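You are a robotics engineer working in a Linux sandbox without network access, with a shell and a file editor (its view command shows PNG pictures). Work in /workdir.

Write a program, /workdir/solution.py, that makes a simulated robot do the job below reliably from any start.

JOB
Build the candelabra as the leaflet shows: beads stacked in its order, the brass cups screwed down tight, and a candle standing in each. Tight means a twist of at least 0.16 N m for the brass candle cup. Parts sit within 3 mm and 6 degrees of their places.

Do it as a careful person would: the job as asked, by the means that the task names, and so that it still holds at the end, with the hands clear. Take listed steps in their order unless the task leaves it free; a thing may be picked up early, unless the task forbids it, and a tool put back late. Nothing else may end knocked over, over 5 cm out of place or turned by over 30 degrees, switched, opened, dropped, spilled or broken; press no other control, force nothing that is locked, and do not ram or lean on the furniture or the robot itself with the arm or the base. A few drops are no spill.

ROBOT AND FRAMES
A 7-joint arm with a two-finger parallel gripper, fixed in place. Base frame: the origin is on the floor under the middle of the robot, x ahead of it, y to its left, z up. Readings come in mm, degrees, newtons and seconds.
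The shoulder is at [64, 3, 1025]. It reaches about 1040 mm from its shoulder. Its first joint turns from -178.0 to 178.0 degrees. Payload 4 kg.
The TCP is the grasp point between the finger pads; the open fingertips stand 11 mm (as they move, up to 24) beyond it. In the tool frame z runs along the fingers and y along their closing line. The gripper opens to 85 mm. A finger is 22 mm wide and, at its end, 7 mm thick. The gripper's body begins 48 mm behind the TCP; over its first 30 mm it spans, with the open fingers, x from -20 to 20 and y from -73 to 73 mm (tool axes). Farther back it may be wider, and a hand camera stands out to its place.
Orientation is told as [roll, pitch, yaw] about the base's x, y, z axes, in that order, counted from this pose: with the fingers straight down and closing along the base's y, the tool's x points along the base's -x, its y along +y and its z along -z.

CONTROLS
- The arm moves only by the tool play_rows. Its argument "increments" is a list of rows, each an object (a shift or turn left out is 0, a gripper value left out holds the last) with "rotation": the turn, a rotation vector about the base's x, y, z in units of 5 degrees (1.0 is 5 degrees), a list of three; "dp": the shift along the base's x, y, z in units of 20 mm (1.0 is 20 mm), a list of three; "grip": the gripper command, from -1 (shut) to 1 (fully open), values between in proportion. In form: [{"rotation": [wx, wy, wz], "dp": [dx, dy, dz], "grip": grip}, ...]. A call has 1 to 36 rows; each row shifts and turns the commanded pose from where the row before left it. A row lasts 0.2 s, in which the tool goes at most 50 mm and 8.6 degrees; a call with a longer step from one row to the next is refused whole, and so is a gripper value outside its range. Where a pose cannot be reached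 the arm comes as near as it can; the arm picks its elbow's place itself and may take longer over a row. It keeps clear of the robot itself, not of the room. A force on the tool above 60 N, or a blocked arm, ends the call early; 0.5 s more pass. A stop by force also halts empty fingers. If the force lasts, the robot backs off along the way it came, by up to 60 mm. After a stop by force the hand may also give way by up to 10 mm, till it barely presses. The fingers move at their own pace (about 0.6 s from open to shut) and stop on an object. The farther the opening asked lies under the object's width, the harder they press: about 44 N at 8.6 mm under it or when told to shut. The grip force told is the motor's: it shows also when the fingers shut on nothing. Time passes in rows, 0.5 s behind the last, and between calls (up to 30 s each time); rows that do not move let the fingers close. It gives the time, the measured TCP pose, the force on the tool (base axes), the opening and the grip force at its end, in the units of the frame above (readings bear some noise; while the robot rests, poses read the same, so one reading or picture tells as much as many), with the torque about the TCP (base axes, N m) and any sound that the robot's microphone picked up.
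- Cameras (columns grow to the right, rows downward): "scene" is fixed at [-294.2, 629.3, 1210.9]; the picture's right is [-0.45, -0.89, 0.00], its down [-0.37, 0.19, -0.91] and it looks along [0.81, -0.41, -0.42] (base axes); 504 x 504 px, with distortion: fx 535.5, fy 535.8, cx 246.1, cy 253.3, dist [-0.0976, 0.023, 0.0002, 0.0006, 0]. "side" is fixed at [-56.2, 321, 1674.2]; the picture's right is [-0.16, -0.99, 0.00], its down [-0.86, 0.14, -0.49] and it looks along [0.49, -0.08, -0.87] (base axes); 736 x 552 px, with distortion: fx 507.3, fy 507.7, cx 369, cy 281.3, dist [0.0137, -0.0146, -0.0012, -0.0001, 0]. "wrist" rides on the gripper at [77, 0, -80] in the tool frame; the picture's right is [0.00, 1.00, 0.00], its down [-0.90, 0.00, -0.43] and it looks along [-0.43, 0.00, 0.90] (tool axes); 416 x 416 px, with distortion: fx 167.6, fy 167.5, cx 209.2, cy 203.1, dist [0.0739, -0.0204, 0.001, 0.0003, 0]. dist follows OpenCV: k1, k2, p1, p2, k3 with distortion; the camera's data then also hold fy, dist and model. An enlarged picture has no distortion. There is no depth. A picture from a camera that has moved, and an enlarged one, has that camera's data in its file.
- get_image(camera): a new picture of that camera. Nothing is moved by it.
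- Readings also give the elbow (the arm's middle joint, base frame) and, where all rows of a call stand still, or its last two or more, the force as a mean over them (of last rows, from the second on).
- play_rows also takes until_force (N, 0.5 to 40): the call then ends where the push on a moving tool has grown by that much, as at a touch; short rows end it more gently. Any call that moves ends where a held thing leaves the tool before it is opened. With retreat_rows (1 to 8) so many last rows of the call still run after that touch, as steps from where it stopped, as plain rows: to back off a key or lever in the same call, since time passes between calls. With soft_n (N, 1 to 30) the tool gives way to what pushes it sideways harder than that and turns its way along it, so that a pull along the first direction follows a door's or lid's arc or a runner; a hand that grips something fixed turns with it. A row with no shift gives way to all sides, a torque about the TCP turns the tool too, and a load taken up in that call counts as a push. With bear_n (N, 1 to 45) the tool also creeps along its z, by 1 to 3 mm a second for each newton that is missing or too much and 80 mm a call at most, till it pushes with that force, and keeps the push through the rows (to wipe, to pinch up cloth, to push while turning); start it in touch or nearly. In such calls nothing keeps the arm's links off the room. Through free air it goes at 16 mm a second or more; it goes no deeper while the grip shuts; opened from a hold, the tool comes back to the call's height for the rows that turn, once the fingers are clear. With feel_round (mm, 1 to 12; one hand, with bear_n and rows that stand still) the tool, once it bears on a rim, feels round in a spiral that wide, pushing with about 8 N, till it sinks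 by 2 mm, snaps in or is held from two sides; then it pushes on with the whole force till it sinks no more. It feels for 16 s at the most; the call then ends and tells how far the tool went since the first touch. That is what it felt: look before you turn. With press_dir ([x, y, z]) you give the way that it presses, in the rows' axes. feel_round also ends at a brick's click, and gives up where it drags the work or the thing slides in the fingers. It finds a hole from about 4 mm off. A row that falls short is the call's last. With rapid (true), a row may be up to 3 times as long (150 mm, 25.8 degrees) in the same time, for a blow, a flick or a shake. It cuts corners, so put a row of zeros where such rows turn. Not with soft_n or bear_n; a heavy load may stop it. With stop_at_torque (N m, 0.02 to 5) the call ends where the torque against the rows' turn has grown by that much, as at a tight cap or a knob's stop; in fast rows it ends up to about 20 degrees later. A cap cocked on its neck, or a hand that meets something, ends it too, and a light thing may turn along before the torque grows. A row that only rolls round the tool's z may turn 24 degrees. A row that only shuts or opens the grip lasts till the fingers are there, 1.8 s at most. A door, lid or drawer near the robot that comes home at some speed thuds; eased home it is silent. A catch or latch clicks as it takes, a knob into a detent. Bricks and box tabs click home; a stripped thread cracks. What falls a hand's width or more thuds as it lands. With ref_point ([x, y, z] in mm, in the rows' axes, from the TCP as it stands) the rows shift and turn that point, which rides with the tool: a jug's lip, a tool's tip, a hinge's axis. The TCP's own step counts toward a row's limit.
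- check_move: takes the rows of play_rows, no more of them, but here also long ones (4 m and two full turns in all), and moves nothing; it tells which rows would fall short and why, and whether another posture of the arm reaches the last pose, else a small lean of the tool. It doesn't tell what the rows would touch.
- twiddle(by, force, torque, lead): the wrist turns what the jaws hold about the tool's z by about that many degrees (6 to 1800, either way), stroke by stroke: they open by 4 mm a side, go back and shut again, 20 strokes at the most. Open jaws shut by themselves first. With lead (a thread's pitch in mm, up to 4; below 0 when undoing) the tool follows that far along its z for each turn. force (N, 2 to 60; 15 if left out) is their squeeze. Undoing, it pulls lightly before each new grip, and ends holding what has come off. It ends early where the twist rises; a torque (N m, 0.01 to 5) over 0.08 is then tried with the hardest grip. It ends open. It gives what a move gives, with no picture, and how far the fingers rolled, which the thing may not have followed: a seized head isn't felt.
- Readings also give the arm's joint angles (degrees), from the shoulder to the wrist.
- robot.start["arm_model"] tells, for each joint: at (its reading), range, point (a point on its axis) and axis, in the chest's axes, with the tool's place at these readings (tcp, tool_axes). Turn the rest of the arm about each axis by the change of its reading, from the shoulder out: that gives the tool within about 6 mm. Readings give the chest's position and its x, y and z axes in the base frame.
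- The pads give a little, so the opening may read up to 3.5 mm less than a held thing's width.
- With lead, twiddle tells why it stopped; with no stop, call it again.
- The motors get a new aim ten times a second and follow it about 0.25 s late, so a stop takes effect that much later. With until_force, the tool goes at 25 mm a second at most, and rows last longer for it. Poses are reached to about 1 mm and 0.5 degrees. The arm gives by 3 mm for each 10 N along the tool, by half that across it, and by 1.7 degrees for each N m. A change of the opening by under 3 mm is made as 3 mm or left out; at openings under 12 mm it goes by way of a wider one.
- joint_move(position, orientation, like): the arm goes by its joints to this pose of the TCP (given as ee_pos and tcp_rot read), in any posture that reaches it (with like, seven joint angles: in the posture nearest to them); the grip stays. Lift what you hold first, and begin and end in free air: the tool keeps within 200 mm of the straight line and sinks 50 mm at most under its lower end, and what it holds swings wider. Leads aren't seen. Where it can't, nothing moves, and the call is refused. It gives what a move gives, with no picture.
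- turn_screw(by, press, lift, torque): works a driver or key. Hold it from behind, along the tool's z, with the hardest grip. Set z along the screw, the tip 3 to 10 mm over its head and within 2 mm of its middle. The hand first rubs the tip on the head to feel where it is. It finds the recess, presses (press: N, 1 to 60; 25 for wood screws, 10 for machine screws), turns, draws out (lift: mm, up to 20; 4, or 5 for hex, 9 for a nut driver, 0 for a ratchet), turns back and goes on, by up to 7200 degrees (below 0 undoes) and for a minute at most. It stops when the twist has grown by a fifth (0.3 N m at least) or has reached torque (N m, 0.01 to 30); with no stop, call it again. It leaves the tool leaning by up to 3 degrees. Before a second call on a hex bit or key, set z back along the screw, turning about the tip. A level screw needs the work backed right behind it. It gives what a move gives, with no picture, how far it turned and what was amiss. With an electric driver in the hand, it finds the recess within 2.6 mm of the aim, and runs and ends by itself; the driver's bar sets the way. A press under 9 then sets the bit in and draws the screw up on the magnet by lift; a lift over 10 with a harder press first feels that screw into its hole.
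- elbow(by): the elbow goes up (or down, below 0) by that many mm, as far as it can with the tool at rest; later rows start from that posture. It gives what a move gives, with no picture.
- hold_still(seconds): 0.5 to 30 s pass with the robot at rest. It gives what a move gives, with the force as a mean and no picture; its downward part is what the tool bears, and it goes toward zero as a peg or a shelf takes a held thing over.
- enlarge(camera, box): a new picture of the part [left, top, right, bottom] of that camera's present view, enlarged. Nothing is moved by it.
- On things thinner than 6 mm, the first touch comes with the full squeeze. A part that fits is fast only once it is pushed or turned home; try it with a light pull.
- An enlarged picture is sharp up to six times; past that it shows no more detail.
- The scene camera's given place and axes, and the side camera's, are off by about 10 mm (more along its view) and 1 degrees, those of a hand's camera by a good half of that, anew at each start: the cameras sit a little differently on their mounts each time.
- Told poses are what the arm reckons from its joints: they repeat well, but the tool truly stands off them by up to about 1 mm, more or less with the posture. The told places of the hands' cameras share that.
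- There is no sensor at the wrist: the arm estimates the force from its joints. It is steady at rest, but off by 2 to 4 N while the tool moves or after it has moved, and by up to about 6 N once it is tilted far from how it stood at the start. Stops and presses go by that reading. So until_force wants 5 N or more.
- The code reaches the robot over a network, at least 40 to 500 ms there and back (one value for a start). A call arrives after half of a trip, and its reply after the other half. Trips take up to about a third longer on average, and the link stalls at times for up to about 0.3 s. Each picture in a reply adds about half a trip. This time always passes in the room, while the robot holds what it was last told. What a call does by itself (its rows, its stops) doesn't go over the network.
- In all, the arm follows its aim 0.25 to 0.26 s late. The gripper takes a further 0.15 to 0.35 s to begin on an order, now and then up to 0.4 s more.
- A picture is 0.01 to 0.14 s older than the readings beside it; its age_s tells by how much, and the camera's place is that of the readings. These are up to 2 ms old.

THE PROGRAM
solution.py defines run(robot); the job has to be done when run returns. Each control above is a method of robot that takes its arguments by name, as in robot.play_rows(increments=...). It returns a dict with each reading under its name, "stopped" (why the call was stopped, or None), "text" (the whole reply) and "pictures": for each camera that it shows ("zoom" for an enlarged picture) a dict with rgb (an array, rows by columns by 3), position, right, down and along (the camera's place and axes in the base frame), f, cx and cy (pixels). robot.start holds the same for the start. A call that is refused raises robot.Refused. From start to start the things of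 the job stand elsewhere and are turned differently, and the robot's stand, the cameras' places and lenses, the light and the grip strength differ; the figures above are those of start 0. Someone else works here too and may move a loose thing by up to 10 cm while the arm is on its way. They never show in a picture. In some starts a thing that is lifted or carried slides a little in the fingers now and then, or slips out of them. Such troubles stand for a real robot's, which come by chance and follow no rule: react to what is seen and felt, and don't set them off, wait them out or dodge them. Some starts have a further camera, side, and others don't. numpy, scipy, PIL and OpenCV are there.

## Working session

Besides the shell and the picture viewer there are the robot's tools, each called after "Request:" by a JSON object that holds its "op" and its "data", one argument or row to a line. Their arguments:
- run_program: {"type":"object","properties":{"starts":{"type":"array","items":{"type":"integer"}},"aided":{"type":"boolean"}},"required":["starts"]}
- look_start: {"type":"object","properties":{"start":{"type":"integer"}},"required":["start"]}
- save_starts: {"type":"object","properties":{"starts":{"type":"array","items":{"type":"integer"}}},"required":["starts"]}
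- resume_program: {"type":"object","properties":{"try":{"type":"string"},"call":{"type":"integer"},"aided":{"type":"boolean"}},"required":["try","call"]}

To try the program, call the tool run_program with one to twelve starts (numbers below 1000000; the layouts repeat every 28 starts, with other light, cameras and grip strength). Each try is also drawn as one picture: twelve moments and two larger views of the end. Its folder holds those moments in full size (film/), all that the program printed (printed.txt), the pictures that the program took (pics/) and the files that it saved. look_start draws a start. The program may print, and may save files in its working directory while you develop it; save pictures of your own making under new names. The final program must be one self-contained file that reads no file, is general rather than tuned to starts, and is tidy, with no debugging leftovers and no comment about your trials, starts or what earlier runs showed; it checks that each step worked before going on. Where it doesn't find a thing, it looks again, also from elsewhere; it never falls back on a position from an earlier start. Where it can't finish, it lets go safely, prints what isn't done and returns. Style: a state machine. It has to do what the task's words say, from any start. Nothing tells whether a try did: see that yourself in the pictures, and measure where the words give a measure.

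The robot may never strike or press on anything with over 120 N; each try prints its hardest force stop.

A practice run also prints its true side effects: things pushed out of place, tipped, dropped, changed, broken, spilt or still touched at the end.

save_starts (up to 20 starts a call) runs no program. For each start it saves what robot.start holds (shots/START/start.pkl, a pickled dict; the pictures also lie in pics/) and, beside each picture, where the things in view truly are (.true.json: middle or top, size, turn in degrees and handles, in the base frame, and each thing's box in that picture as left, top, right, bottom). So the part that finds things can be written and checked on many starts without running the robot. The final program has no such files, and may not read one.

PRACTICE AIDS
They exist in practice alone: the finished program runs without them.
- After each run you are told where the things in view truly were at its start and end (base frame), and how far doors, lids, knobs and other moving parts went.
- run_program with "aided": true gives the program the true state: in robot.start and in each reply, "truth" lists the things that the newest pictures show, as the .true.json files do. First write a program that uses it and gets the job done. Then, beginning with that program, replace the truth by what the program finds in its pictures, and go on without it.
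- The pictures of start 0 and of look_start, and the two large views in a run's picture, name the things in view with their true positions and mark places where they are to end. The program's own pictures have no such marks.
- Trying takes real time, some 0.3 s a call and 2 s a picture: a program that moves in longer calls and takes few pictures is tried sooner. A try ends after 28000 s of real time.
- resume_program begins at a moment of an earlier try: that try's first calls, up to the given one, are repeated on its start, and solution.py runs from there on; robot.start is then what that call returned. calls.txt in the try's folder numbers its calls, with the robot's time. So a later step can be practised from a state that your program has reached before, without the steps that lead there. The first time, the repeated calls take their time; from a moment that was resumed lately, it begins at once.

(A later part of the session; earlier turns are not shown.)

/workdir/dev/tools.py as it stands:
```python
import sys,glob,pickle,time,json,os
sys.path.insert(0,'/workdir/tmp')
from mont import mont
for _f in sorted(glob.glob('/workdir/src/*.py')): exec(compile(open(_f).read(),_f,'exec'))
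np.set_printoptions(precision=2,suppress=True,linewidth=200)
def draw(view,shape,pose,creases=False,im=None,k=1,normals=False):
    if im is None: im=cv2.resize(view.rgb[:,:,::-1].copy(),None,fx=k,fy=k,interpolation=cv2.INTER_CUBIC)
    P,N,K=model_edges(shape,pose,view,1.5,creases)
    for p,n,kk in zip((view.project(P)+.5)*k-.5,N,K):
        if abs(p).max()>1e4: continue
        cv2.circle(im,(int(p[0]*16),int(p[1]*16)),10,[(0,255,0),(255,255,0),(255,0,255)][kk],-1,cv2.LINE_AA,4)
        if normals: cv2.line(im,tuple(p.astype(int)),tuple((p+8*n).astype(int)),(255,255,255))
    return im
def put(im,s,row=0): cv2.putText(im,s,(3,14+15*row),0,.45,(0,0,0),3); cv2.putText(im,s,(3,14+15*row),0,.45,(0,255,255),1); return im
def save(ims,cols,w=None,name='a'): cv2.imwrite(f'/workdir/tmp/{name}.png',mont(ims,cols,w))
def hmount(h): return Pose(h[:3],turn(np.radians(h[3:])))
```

Request:
{"op": "run_program", "data": {
  "starts": [0,1,2,3,4,5,6,7,8,9,10,11],
  "aided": true
}}

```text
start 0: the program ran to its end; ended at 54 s after 32 calls; force stops 0; side effects: none; picture: runs/019_start0/film.png
truly, at the start (base frame, mm): candelabra base middle [589.0, 308.0, 827.0], turned -44.0 degrees; teal cone bead middle [831.0, -5.0, 761.0], turned 44.0 degrees; yellow ball bead middle [711.0, 127.0, 763.0], turned -119.0 degrees; red disc bead middle [331.0, 238.0, 757.0], turned 126.0 degrees; purple hexagon bead middle [466.0, 203.0, 759.0], turned 43.0 degrees; pink ball bead middle [448.0, 107.0, 763.0], turned 27.0 degrees; green cube bead middle [623.0, -89.0, 758.0], turned -35.0 degrees; orange disc bead middle [483.0, 517.0, 757.0], turned 65.0 degrees; blue ball bead middle [548.0, 248.0, 763.0], turned -45.0 degrees; red cone bead middle [757.0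, 21.0, 761.0], turned -162.0 degrees; yellow cube bead middle [423.0, 553.0, 762.0], turned 94.0 degrees; blue disc bead middle [732.0, 289.0, 757.0], turned 176.0 degrees; white hexagon bead middle [193.0, 497.0, 755.0], turned 150.0 degrees; candle middle [516.0, 156.0, 805.0], turned -44.0 degrees; candle middle [555.0, 117.0, 805.0], turned -44.0 degrees; candle middle [594.0, 79.0, 805.0], turned -44.0 degrees
truly, at the end (base frame, mm): candelabra base middle [589.0, 308.0, 827.0], turned -44.0 degrees; teal cone bead middle [831.0, -5.0, 761.0], turned 44.0 degrees; yellow ball bead middle [711.0, 127.0, 763.0], turned -119.0 degrees; red disc bead middle [331.0, 238.0, 757.0], turned 126.0 degrees; purple hexagon bead middle [466.0, 203.0, 759.0], turned 43.0 degrees; pink ball bead middle [448.0, 107.0, 763.0], turned 27.0 degrees; green cube bead middle [623.0, -89.0, 758.0], turned -35.0 degrees; orange disc bead middle [483.0, 517.0, 757.0], turned 65.0 degrees; blue ball bead middle [548.0, 248.0, 763.0], turned -45.0 degrees; red cone bead middle [757.0, 21.0, 761.0], turned -162.0 degrees; yellow cube bead middle [423.0, 553.0, 762.0], turned 94.0 degrees; blue disc bead middle [732.0, 289.0, 757.0], turned 176.0 degrees; white hexagon bead middle [193.0, 497.0, 755.0], turned 150.0 degrees; candle middle [516.0, 156.0, 805.0], turned -44.0 degrees; candle middle [555.0, 117.0, 805.0], turned -44.0 degrees; candle middle [594.0, 79.0, 805.0], turned -44.0 degrees
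50 3.93

start 1: the program ran to its end; ended at 50 s after 33 calls; force stops 0; side effects: none; picture: runs/019_start1/film.png
truly, at the start (base frame, mm): candelabra base middle [652.0, 314.0, 827.0], turned -43.0 degrees; teal cone bead middle [735.0, 374.0, 760.0], turned 110.0 degrees; yellow ball bead middle [907.0, -78.0, 754.0], turned 178.0 degrees; red disc bead middle [465.0, 289.0, 757.0], turned 171.0 degrees; purple hexagon bead middle [714.0, -42.0, 759.0], turned 88.0 degrees; pink ball bead middle [386.0, 339.0, 763.0], turned -100.0 degrees; green cube bead middle [795.0, 134.0, 762.0], turned 151.0 degrees; orange disc bead middle [308.0, 390.0, 757.0], turned -4.0 degrees; blue ball bead middle [538.0, 492.0, 763.0], turned 75.0 degrees; red cone bead middle [958.0, 81.0, 761.0], turned -56.0 degrees; yellow cube bead middle [550.0, 95.0, 762.0], turned 122.0 degrees; blue disc bead middle [764.0, 21.0, 757.0], turned -109.0 degrees; white hexagon bead middle [437.0, 566.0, 759.0], turned -87.0 degrees; candle middle [583.0, 159.0, 805.0], turned -43.0 degrees; candle middle [624.0, 122.0, 805.0], turned -43.0 degrees; candle middle [664.0, 85.0, 805.0], turned -43.0 degrees
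truly, at the end (base frame, mm): candelabra base middle [652.0, 314.0, 827.0], turned -43.0 degrees; teal cone bead middle [735.0, 374.0, 760.0], turned 110.0 degrees; yellow ball bead middle [907.0, -78.0, 754.0], turned 178.0 degrees; red disc bead middle [465.0, 289.0, 757.0], turned 171.0 degrees; purple hexagon bead middle [714.0, -42.0, 759.0], turned 88.0 degrees; pink ball bead middle [386.0, 339.0, 763.0], turned -100.0 degrees; green cube bead middle [795.0, 134.0, 762.0], turned 151.0 degrees; orange disc bead middle [308.0, 390.0, 757.0], turned -4.0 degrees; blue ball bead middle [538.0, 492.0, 763.0], turned 75.0 degrees; red cone bead middle [958.0, 81.0, 761.0], turned -56.0 degrees; yellow cube bead middle [550.0, 95.0, 762.0], turned 122.0 degrees; blue disc bead middle [764.0, 21.0, 757.0], turned -109.0 degrees; white hexagon bead middle [437.0, 566.0, 759.0], turned -87.0 degrees; candle middle [583.0, 159.0, 805.0], turned -43.0 degrees; candle middle [624.0, 122.0, 805.0], turned -43.0 degrees; candle middle [664.0, 85.0, 805.0], turned -43.0 degrees
32 3.39

start 2: the program ran to its end; ended at 52 s after 32 calls; force stops 0; side effects: none; picture: runs/019_start2/film.png
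truly, at the start (base frame, mm): candelabra base middle [616.0, 237.0, 827.0], turned -62.0 degrees; teal cone bead middle [789.0, 81.0, 761.0], turned 53.0 degrees; red disc bead middle [204.0, 363.0, 757.0], turned 38.0 degrees; purple hexagon bead middle [482.0, 145.0, 759.0], turned -65.0 degrees; pink ball bead middle [263.0, 400.0, 763.0], turned 132.0 degrees; green cube bead middle [920.0, 63.0, 762.0], turned 55.0 degrees; orange disc bead middle [226.0, 483.0, 753.0], turned -17.0 degrees; blue ball bead middle [614.0, 418.0, 763.0], turned 82.0 degrees; red cone bead middle [612.0, -1.0, 761.0], turned -47.0 degrees; yellow cube bead middle [411.0, 528.0, 762.0], turned -121.0 degrees; blue disc bead middle [738.0, -169.0, 755.0], turned -72.0 degrees; white hexagon bead middle [540.0, 496.0, 759.0], turned -84.0 degrees; candle middle [543.0, 134.0, 805.0], turned -45.0 degrees; candle middle [582.0, 95.0, 805.0], turned -45.0 degrees; candle middle [621.0, 57.0, 805.0], turned -45.0 degrees; brass candle cup middle [291.0, 457.0, 766.0], turned 47.0 degrees
truly, at the end (base frame, mm): candelabra base middle [616.0, 237.0, 827.0], turned -62.0 degrees; teal cone bead middle [789.0, 81.0, 761.0], turned 53.0 degrees; yellow ball bead middle [831.0, -39.0, 763.0], turned 10.0 degrees; red disc bead middle [204.0, 363.0, 757.0], turned 38.0 degrees; purple hexagon bead middle [482.0, 145.0, 759.0], turned -65.0 degrees; pink ball bead middle [263.0, 400.0, 763.0], turned 132.0 degrees; green cube bead middle [920.0, 63.0, 762.0], turned 55.0 degrees; orange disc bead middle [226.0, 483.0, 753.0], turned -17.0 degrees; blue ball bead middle [614.0, 418.0, 763.0], turned 82.0 degrees; red cone bead middle [612.0, -1.0, 761.0], turned -47.0 degrees; yellow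 cube bead middle [411.0, 528.0, 762.0], turned -121.0 degrees; blue disc bead middle [738.0, -169.0, 755.0], turned -72.0 degrees; white hexagon bead middle [540.0, 496.0, 759.0], turned -84.0 degrees; candle middle [543.0, 134.0, 805.0], turned -45.0 degrees; candle middle [582.0, 95.0, 805.0], turned -45.0 degrees; candle middle [621.0, 57.0, 805.0], turned -45.0 degrees
50 3.93

start 3: the program ran to its end; ended at 52 s after 33 calls; force stops 0; side effects: none; picture: runs/019_start3/film.png
truly, at the start (base frame, mm): candelabra base middle [641.0, 230.0, 827.0], turned 168.0 degrees; teal cone bead middle [809.0, -108.0, 760.0], turned 95.0 degrees; yellow ball bead middle [572.0, 5.0, 763.0], turned 140.0 degrees; red disc bead middle [262.0, 491.0, 756.0], turned 127.0 degrees; purple hexagon bead middle [761.0, -30.0, 759.0], turned -71.0 degrees; pink ball bead middle [285.0, 158.0, 754.0], turned -63.0 degrees; green cube bead middle [672.0, -126.0, 762.0], turned 151.0 degrees; orange disc bead middle [258.0, 216.0, 748.0], turned 51.0 degrees; blue ball bead middle [185.0, 395.0, 763.0], turned -143.0 degrees; red cone bead middle [878.0, 71.0, 761.0], turned -70.0 degrees; yellow cube bead middle [442.0, 159.0, 762.0], turned -44.0 degrees; blue disc bead middle [739.0, -182.0, 755.0], turned 20.0 degrees; white hexagon bead middle [404.0, 485.0, 759.0], turned 30.0 degrees; candle middle [535.0, 112.0, 805.0], turned -44.0 degrees; candle middle [575.0, 74.0, 805.0], turned -44.0 degrees; candle middle [614.0, 36.0, 805.0], turned -44.0 degrees
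truly, at the end (base frame, mm): candelabra base middle [641.0, 230.0, 827.0], turned 168.0 degrees; teal cone bead middle [809.0, -108.0, 760.0], turned 95.0 degrees; yellow ball bead middle [572.0, 5.0, 763.0], turned 140.0 degrees; red disc bead middle [262.0, 491.0, 756.0], turned 127.0 degrees; purple hexagon bead middle [761.0, -30.0, 759.0], turned -71.0 degrees; pink ball bead middle [285.0, 158.0, 754.0], turned -63.0 degrees; green cube bead middle [672.0, -126.0, 762.0], turned 151.0 degrees; orange disc bead middle [258.0, 216.0, 748.0], turned 51.0 degrees; blue ball bead middle [185.0, 395.0, 763.0], turned -143.0 degrees; red cone bead middle [878.0, 71.0, 761.0], turned -70.0 degrees; yellow cube bead middle [442.0, 159.0, 762.0], turned -44.0 degrees; blue disc bead middle [739.0, -182.0, 755.0], turned 20.0 degrees; white hexagon bead middle [404.0, 485.0, 759.0], turned 30.0 degrees; candle middle [535.0, 112.0, 805.0], turned -44.0 degrees; candle middle [575.0, 74.0, 805.0], turned -44.0 degrees; candle middle [614.0, 36.0, 805.0], turned -44.0 degrees
46 3.89

start 4: the program ran to its end; ended at 58 s after 32 calls; force stops 0; side effects: none; picture: runs/019_start4/film.png
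truly, at the start (base frame, mm): candelabra base middle [565.0, 429.0, 827.0], turned 154.0 degrees; teal cone bead middle [380.0, 237.0, 761.0], turned -95.0 degrees; yellow ball bead middle [610.0, 175.0, 763.0], turned 19.0 degrees; red disc bead middle [178.0, 361.0, 753.0], turned -69.0 degrees; purple hexagon bead middle [561.0, 225.0, 759.0], turned -144.0 degrees; pink ball bead middle [228.0, 573.0, 763.0], turned 66.0 degrees; green cube bead middle [787.0, 197.0, 762.0], turned 109.0 degrees; orange disc bead middle [454.0, 318.0, 757.0], turned -159.0 degrees; blue ball bead middle [491.0, 266.0, 763.0], turned -43.0 degrees; red cone bead middle [849.0, 118.0, 761.0], turned 16.0 degrees; yellow cube bead middle [273.0, 505.0, 762.0], turned 94.0 degrees; blue disc bead middle [531.0, 74.0, 757.0], turned 36.0 degrees; white hexagon bead middle [232.0, 302.0, 755.0], turned 7.0 degrees; candle middle [472.0, 205.0, 805.0], turned -45.0 degrees; candle middle [511.0, 166.0, 805.0], turned -45.0 degrees; candle middle [550.0, 127.0, 805.0], turned -45.0 degrees
truly, at the end (base frame, mm): candelabra base middle [565.0, 429.0, 827.0], turned 154.0 degrees; teal cone bead middle [380.0, 237.0, 761.0], turned -95.0 degrees; yellow ball bead middle [610.0, 175.0, 763.0], turned 19.0 degrees; red disc bead middle [178.0, 361.0, 753.0], turned -69.0 degrees; purple hexagon bead middle [561.0, 225.0, 759.0], turned -144.0 degrees; pink ball bead middle [228.0, 573.0, 763.0], turned 66.0 degrees; green cube bead middle [787.0, 197.0, 762.0], turned 109.0 degrees; orange disc bead middle [454.0, 318.0, 757.0], turned -159.0 degrees; blue ball bead middle [491.0, 266.0, 763.0], turned -43.0 degrees; red cone bead middle [849.0, 118.0, 761.0], turned 16.0 degrees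; yellow cube bead middle [273.0, 505.0, 762.0], turned 94.0 degrees; blue disc bead middle [531.0, 74.0, 757.0], turned 36.0 degrees; white hexagon bead middle [232.0, 302.0, 755.0], turned 7.0 degrees; candle middle [472.0, 205.0, 805.0], turned -45.0 degrees; candle middle [511.0, 166.0, 805.0], turned -45.0 degrees; candle middle [550.0, 127.0, 805.0], turned -45.0 degrees
44 3.72

start 5: the program ran to its end; ended at 62 s after 33 calls; force stops 0; side effects: none; picture: runs/019_start5/film.png
truly, at the start (base frame, mm): candelabra base middle [639.0, 403.0, 827.0], turned 121.0 degrees; teal cone bead middle [642.0, -34.0, 757.0], turned 113.0 degrees; yellow ball bead middle [806.0, -82.0, 763.0], turned -114.0 degrees; red disc bead middle [385.0, 225.0, 753.0], turned 27.0 degrees; purple hexagon bead middle [617.0, 221.0, 759.0], turned -160.0 degrees; pink ball bead middle [484.0, 169.0, 763.0], turned -145.0 degrees; green cube bead middle [894.0, -29.0, 757.0], turned -105.0 degrees; orange disc bead middle [337.0, 476.0, 757.0], turned -78.0 degrees; blue ball bead middle [238.0, 424.0, 763.0], turned -167.0 degrees; red cone bead middle [1020.0, 43.0, 752.0], turned 149.0 degrees; yellow cube bead middle [533.0, 233.0, 762.0], turned -80.0 degrees; blue disc bead middle [827.0, 162.0, 757.0], turned -116.0 degrees; white hexagon bead middle [482.0, 554.0, 759.0], turned -91.0 degrees; candle middle [578.0, 170.0, 805.0], turned -45.0 degrees; candle middle [617.0, 131.0, 805.0], turned -45.0 degrees; candle middle [656.0, 92.0, 805.0], turned -45.0 degrees
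truly, at the end (base frame, mm): candelabra base middle [639.0, 403.0, 827.0], turned 121.0 degrees; teal cone bead middle [642.0, -34.0, 757.0], turned 113.0 degrees; yellow ball bead middle [806.0, -82.0, 763.0], turned -114.0 degrees; red disc bead middle [385.0, 225.0, 753.0], turned 27.0 degrees; purple hexagon bead middle [617.0, 221.0, 759.0], turned -160.0 degrees; pink ball bead middle [484.0, 169.0, 763.0], turned -145.0 degrees; green cube bead middle [894.0, -29.0, 757.0], turned -105.0 degrees; orange disc bead middle [337.0, 476.0, 757.0], turned -78.0 degrees; blue ball bead middle [238.0, 424.0, 763.0], turned -167.0 degrees; red cone bead middle [1020.0, 43.0, 752.0], turned 149.0 degrees; yellow cube bead middle [533.0, 233.0, 762.0], turned -80.0 degrees; blue disc bead middle [827.0, 162.0, 757.0], turned -116.0 degrees; white hexagon bead middle [482.0, 554.0, 759.0], turned -91.0 degrees; candle middle [578.0, 170.0, 805.0], turned -45.0 degrees; candle middle [617.0, 131.0, 805.0], turned -45.0 degrees; candle middle [656.0, 92.0, 805.0], turned -45.0 degrees
27 3.33

start 6: the program ran to its end; ended at 70 s after 33 calls; force stops 0; side effects: none; picture: runs/019_start6/film.png
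truly, at the start (base frame, mm): candelabra base middle [629.0, 234.0, 827.0], turned -44.0 degrees; teal cone bead middle [786.0, -97.0, 761.0], turned 41.0 degrees; yellow ball bead middle [817.0, -38.0, 763.0], turned -134.0 degrees; red disc bead middle [340.0, 199.0, 757.0], turned 146.0 degrees; purple hexagon bead middle [897.0, 77.0, 759.0], turned -163.0 degrees; pink ball bead middle [401.0, 379.0, 763.0], turned 76.0 degrees; green cube bead middle [741.0, -30.0, 762.0], turned -145.0 degrees; orange disc bead middle [252.0, 432.0, 754.0], turned -77.0 degrees; blue ball bead middle [554.0, 193.0, 763.0], turned 128.0 degrees; red cone bead middle [612.0, -116.0, 757.0], turned -155.0 degrees; yellow cube bead middle [453.0, 96.0, 762.0], turned 125.0 degrees; blue disc bead middle [539.0, -17.0, 757.0], turned 178.0 degrees; white hexagon bead middle [394.0, 499.0, 759.0], turned -53.0 degrees; candle middle [556.0, 81.0, 805.0], turned -44.0 degrees; candle middle [596.0, 42.0, 805.0], turned -44.0 degrees; candle middle [635.0, 4.0, 805.0], turned -44.0 degrees
truly, at the end (base frame, mm): candelabra base middle [629.0, 234.0, 827.0], turned -44.0 degrees; teal cone bead middle [786.0, -97.0, 761.0], turned 41.0 degrees; yellow ball bead middle [817.0, -38.0, 763.0], turned -134.0 degrees; red disc bead middle [340.0, 199.0, 757.0], turned 146.0 degrees; purple hexagon bead middle [897.0, 77.0, 759.0], turned -163.0 degrees; pink ball bead middle [401.0, 379.0, 763.0], turned 76.0 degrees; green cube bead middle [741.0, -30.0, 762.0], turned -145.0 degrees; orange disc bead middle [252.0, 432.0, 754.0], turned -77.0 degrees; blue ball bead middle [554.0, 193.0, 763.0], turned 128.0 degrees; red cone bead middle [612.0, -116.0, 757.0], turned -155.0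 degrees; yellow cube bead middle [453.0, 96.0, 762.0], turned 125.0 degrees; blue disc bead middle [539.0, -17.0, 757.0], turned 178.0 degrees; white hexagon bead middle [394.0, 499.0, 759.0], turned -53.0 degrees; candle middle [556.0, 81.0, 805.0], turned -44.0 degrees; candle middle [596.0, 42.0, 805.0], turned -44.0 degrees; candle middle [635.0, 4.0, 805.0], turned -44.0 degrees
50 3.93

start 7: the program ran to its end; ended at 57 s after 31 calls; force stops 0; side effects: none; picture: runs/019_start7/film.png
truly, at the start (base frame, mm): candelabra base middle [651.0, -33.0, 827.0], turned -90.0 degrees; teal cone bead middle [545.0, -140.0, 761.0], turned -175.0 degrees; yellow ball bead middle [730.0, -228.0, 763.0], turned 18.0 degrees; red disc bead middle [581.0, 189.0, 757.0], turned -50.0 degrees; purple hexagon bead middle [645.0, -390.0, 759.0], turned 71.0 degrees; pink ball bead middle [744.0, -29.0, 763.0], turned -91.0 degrees; green cube bead middle [432.0, -429.0, 762.0], turned -14.0 degrees; orange disc bead middle [658.0, 266.0, 757.0], turned 86.0 degrees; blue ball bead middle [653.0, 182.0, 763.0], turned -155.0 degrees; red cone bead middle [526.0, -374.0, 761.0], turned 100.0 degrees; yellow cube bead middle [567.0, 97.0, 762.0], turned 158.0 degrees; blue disc bead middle [469.0, -298.0, 757.0], turned 107.0 degrees; white hexagon bead middle [633.0, 381.0, 755.0], turned -73.0 degrees; candle middle [491.0, -87.0, 805.0], turned -90.0 degrees; candle middle [491.0, -142.0, 805.0], turned -90.0 degrees; candle middle [491.0, -197.0, 805.0], turned -90.0 degrees
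truly, at the end (base frame, mm): candelabra base middle [651.0, -33.0, 827.0], turned -90.0 degrees; teal cone bead middle [545.0, -140.0, 761.0], turned -175.0 degrees; yellow ball bead middle [730.0, -228.0, 763.0], turned 18.0 degrees; red disc bead middle [581.0, 189.0, 757.0], turned -50.0 degrees; purple hexagon bead middle [645.0, -390.0, 759.0], turned 71.0 degrees; pink ball bead middle [744.0, -29.0, 763.0], turned -91.0 degrees; green cube bead middle [432.0, -429.0, 762.0], turned -14.0 degrees; orange disc bead middle [658.0, 266.0, 757.0], turned 86.0 degrees; blue ball bead middle [653.0, 182.0, 763.0], turned -155.0 degrees; red cone bead middle [526.0, -374.0, 761.0], turned 100.0 degrees; yellow cube bead middle [567.0, 97.0, 762.0], turned 158.0 degrees; blue disc bead middle [469.0, -298.0, 757.0], turned 107.0 degrees; white hexagon bead middle [633.0, 381.0, 755.0], turned -73.0 degrees; candle middle [491.0, -87.0, 805.0], turned -90.0 degrees; candle middle [491.0, -142.0, 805.0], turned -90.0 degrees; candle middle [491.0, -197.0, 805.0], turned -90.0 degrees
50 3.76

start 8: the program ran to its end; ended at 53 s after 32 calls; force stops 0; side effects: none; picture: runs/019_start8/film.png
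truly, at the start (base frame, mm): candelabra base middle [615.0, 375.0, 827.0], turned -46.0 degrees; teal cone bead middle [519.0, 113.0, 760.0], turned -65.0 degrees; yellow ball bead middle [724.0, 377.0, 763.0], turned 37.0 degrees; red disc bead middle [433.0, 483.0, 757.0], turned -138.0 degrees; purple hexagon bead middle [480.0, 320.0, 759.0], turned 178.0 degrees; pink ball bead middle [288.0, 511.0, 763.0], turned -75.0 degrees; green cube bead middle [867.0, 21.0, 753.0], turned -46.0 degrees; orange disc bead middle [578.0, 538.0, 757.0], turned 18.0 degrees; blue ball bead middle [346.0, 406.0, 763.0], turned -155.0 degrees; red cone bead middle [783.0, 134.0, 761.0], turned -9.0 degrees; yellow cube bead middle [352.0, 638.0, 762.0], turned 41.0 degrees; blue disc bead middle [432.0, 200.0, 754.0], turned 85.0 degrees; white hexagon bead middle [298.0, 618.0, 759.0], turned 63.0 degrees; candle middle [537.0, 225.0, 805.0], turned -46.0 degrees; candle middle [575.0, 185.0, 805.0], turned -46.0 degrees; candle middle [613.0, 145.0, 805.0], turned -46.0 degrees
truly, at the end (base frame, mm): candelabra base middle [615.0, 375.0, 827.0], turned -46.0 degrees; teal cone bead middle [519.0, 113.0, 760.0], turned -65.0 degrees; yellow ball bead middle [724.0, 377.0, 763.0], turned 37.0 degrees; red disc bead middle [433.0, 483.0, 757.0], turned -138.0 degrees; purple hexagon bead middle [480.0, 320.0, 759.0], turned 178.0 degrees; pink ball bead middle [288.0, 511.0, 763.0], turned -75.0 degrees; green cube bead middle [867.0, 21.0, 753.0], turned -46.0 degrees; orange disc bead middle [578.0, 538.0, 757.0], turned 18.0 degrees; blue ball bead middle [346.0, 406.0, 763.0], turned -155.0 degrees; red cone bead middle [783.0, 134.0, 761.0], turned -9.0 degrees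; yellow cube bead middle [352.0, 638.0, 762.0], turned 41.0 degrees; blue disc bead middle [432.0, 200.0, 754.0], turned 85.0 degrees; white hexagon bead middle [298.0, 618.0, 759.0], turned 63.0 degrees; candle middle [537.0, 225.0, 805.0], turned -46.0 degrees; candle middle [575.0, 185.0, 805.0], turned -46.0 degrees; candle middle [613.0, 145.0, 805.0], turned -46.0 degrees
34 3.49

start 9: the program ran to its end; ended at 61 s after 32 calls; force stops 0; side effects: none; picture: runs/019_start9/film.png
truly, at the start (base frame, mm): candelabra base middle [428.0, 436.0, 827.0], turned 140.0 degrees; teal cone bead middle [764.0, 99.0, 761.0], turned 155.0 degrees; yellow ball bead middle [656.0, 183.0, 763.0], turned -14.0 degrees; red disc bead middle [296.0, 297.0, 757.0], turned -148.0 degrees; purple hexagon bead middle [697.0, 243.0, 759.0], turned 43.0 degrees; pink ball bead middle [408.0, 587.0, 763.0], turned 177.0 degrees; green cube bead middle [769.0, 218.0, 762.0], turned 110.0 degrees; orange disc bead middle [288.0, 681.0, 757.0], turned -165.0 degrees; blue ball bead middle [470.0, 549.0, 763.0], turned 156.0 degrees; red cone bead middle [658.0, -10.0, 761.0], turned -133.0 degrees; yellow cube bead middle [352.0, 256.0, 762.0], turned 3.0 degrees; blue disc bead middle [608.0, 132.0, 757.0], turned -89.0 degrees; white hexagon bead middle [150.0, 436.0, 759.0], turned -103.0 degrees; candle middle [425.0, 242.0, 805.0], turned -44.0 degrees; candle middle [465.0, 203.0, 805.0], turned -44.0 degrees; candle middle [504.0, 165.0, 805.0], turned -44.0 degrees
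truly, at the end (base frame, mm): candelabra base middle [428.0, 436.0, 827.0], turned 140.0 degrees; teal cone bead middle [764.0, 99.0, 761.0], turned 155.0 degrees; yellow ball bead middle [656.0, 183.0, 763.0], turned -14.0 degrees; red disc bead middle [296.0, 297.0, 757.0], turned -148.0 degrees; purple hexagon bead middle [697.0, 243.0, 759.0], turned 43.0 degrees; pink ball bead middle [408.0, 587.0, 763.0], turned 177.0 degrees; green cube bead middle [769.0, 218.0, 762.0], turned 110.0 degrees; orange disc bead middle [288.0, 681.0, 757.0], turned -165.0 degrees; blue ball bead middle [470.0, 549.0, 763.0], turned 156.0 degrees; red cone bead middle [658.0, -10.0, 761.0], turned -133.0 degrees; yellow cube bead middle [352.0, 256.0, 762.0], turned 3.0 degrees; blue disc bead middle [608.0, 132.0, 757.0], turned -89.0 degrees; white hexagon bead middle [150.0, 436.0, 759.0], turned -103.0 degrees; candle middle [425.0, 242.0, 805.0], turned -44.0 degrees; candle middle [465.0, 203.0, 805.0], turned -44.0 degrees; candle middle [504.0, 165.0, 805.0], turned -44.0 degrees
50 3.72

start 10: the program ran to its end; ended at 55 s after 34 calls; force stops 0; side effects: none; picture: runs/019_start10/film.png
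truly, at the start (base frame, mm): candelabra base middle [601.0, 315.0, 827.0], turned -59.0 degrees; teal cone bead middle [497.0, 234.0, 761.0], turned -14.0 degrees; yellow ball bead middle [773.0, 155.0, 763.0], turned -29.0 degrees; red disc bead middle [337.0, 434.0, 757.0], turned -118.0 degrees; purple hexagon bead middle [715.0, 18.0, 759.0], turned 3.0 degrees; pink ball bead middle [132.0, 342.0, 754.0], turned 53.0 degrees; green cube bead middle [573.0, -80.0, 762.0], turned 170.0 degrees; orange disc bead middle [267.0, 651.0, 757.0], turned -43.0 degrees; blue ball bead middle [298.0, 271.0, 763.0], turned -141.0 degrees; red cone bead middle [590.0, 85.0, 761.0], turned -75.0 degrees; yellow cube bead middle [212.0, 541.0, 762.0], turned -6.0 degrees; blue disc bead middle [440.0, 85.0, 757.0], turned 52.0 degrees; white hexagon bead middle [149.0, 531.0, 759.0], turned -135.0 degrees; candle middle [437.0, 207.0, 805.0], turned -49.0 degrees; candle middle [473.0, 165.0, 805.0], turned -49.0 degrees; candle middle [509.0, 124.0, 805.0], turned -49.0 degrees
truly, at the end (base frame, mm): candelabra base middle [601.0, 315.0, 827.0], turned -59.0 degrees; teal cone bead middle [497.0, 234.0, 761.0], turned -14.0 degrees; yellow ball bead middle [773.0, 155.0, 763.0], turned -29.0 degrees; red disc bead middle [337.0, 434.0, 757.0], turned -118.0 degrees; purple hexagon bead middle [715.0, 18.0, 759.0], turned 3.0 degrees; pink ball bead middle [132.0, 342.0, 754.0], turned 53.0 degrees; green cube bead middle [573.0, -80.0, 762.0], turned 170.0 degrees; orange disc bead middle [267.0, 651.0, 757.0], turned -43.0 degrees; blue ball bead middle [298.0, 271.0, 763.0], turned -141.0 degrees; red cone bead middle [590.0, 85.0, 761.0], turned -75.0 degrees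; yellow cube bead middle [212.0, 541.0, 762.0], turned -6.0 degrees; blue disc bead middle [440.0, 85.0, 757.0], turned 52.0 degrees; white hexagon bead middle [149.0, 531.0, 759.0], turned -135.0 degrees; candle middle [437.0, 207.0, 805.0], turned -49.0 degrees; candle middle [473.0, 165.0, 805.0], turned -49.0 degrees; candle middle [509.0, 124.0, 805.0], turned -49.0 degrees
48 3.72

start 11: the program ran to its end; ended at 63 s after 32 calls; force stops 0; side effects: none; picture: runs/019_start11/film.png
truly, at the start (base frame, mm): candelabra base middle [572.0, 347.0, 827.0], turned 149.0 degrees; teal cone bead middle [666.0, 65.0, 761.0], turned 48.0 degrees; yellow ball bead middle [678.0, 136.0, 763.0], turned -50.0 degrees; red disc bead middle [115.0, 467.0, 757.0], turned -123.0 degrees; purple hexagon bead middle [421.0, 309.0, 759.0], turned 38.0 degrees; pink ball bead middle [373.0, 512.0, 763.0], turned -56.0 degrees; green cube bead middle [797.0, 187.0, 762.0], turned -169.0 degrees; orange disc bead middle [242.0, 642.0, 757.0], turned 99.0 degrees; blue ball bead middle [472.0, 562.0, 763.0], turned 8.0 degrees; red cone bead middle [387.0, 159.0, 759.0], turned -169.0 degrees; yellow cube bead middle [111.0, 576.0, 758.0], turned 43.0 degrees; blue disc bead middle [653.0, -19.0, 757.0], turned 160.0 degrees; white hexagon bead middle [249.0, 286.0, 755.0], turned -140.0 degrees; candle middle [437.0, 240.0, 805.0], turned -45.0 degrees; candle middle [476.0, 202.0, 805.0], turned -45.0 degrees; candle middle [515.0, 163.0, 805.0], turned -45.0 degrees
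truly, at the end (base frame, mm): candelabra base middle [572.0, 347.0, 827.0], turned 149.0 degrees; teal cone bead middle [666.0, 65.0, 761.0], turned 48.0 degrees; yellow ball bead middle [678.0, 136.0, 763.0], turned -50.0 degrees; red disc bead middle [115.0, 467.0, 757.0], turned -123.0 degrees; purple hexagon bead middle [421.0, 309.0, 759.0], turned 38.0 degrees; pink ball bead middle [373.0, 512.0, 763.0], turned -56.0 degrees; green cube bead middle [797.0, 187.0, 762.0], turned -169.0 degrees; orange disc bead middle [242.0, 642.0, 757.0], turned 99.0 degrees; blue ball bead middle [472.0, 562.0, 763.0], turned 8.0 degrees; red cone bead middle [387.0, 159.0, 759.0], turned -169.0 degrees; yellow cube bead middle [111.0, 576.0, 758.0], turned 43.0 degrees; blue disc bead middle [653.0, -19.0, 757.0], turned 160.0 degrees; white hexagon bead middle [249.0, 286.0, 755.0], turned -140.0 degrees; candle middle [437.0, 240.0, 805.0], turned -45.0 degrees; candle middle [476.0, 202.0, 805.0], turned -45.0 degrees; candle middle [515.0, 163.0, 805.0], turned -45.0 degrees
50 3.93
```

```bash
cd /workdir; cat > tmp/q.py <<'E'
import sys; sys.path.insert(0,'/workdir/dev')
from rig import *
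ims=[]
for s in (1,5):
    L=pickle.load(open(f'runs/019_start{s}/log.pkl','rb'))
    ims+=[P['rgb'][:,:,::-1].copy() for P in L if P['tag']=='cal']
save(ims,4)
E
python tmp/q.py
```

```text
(no output)
```

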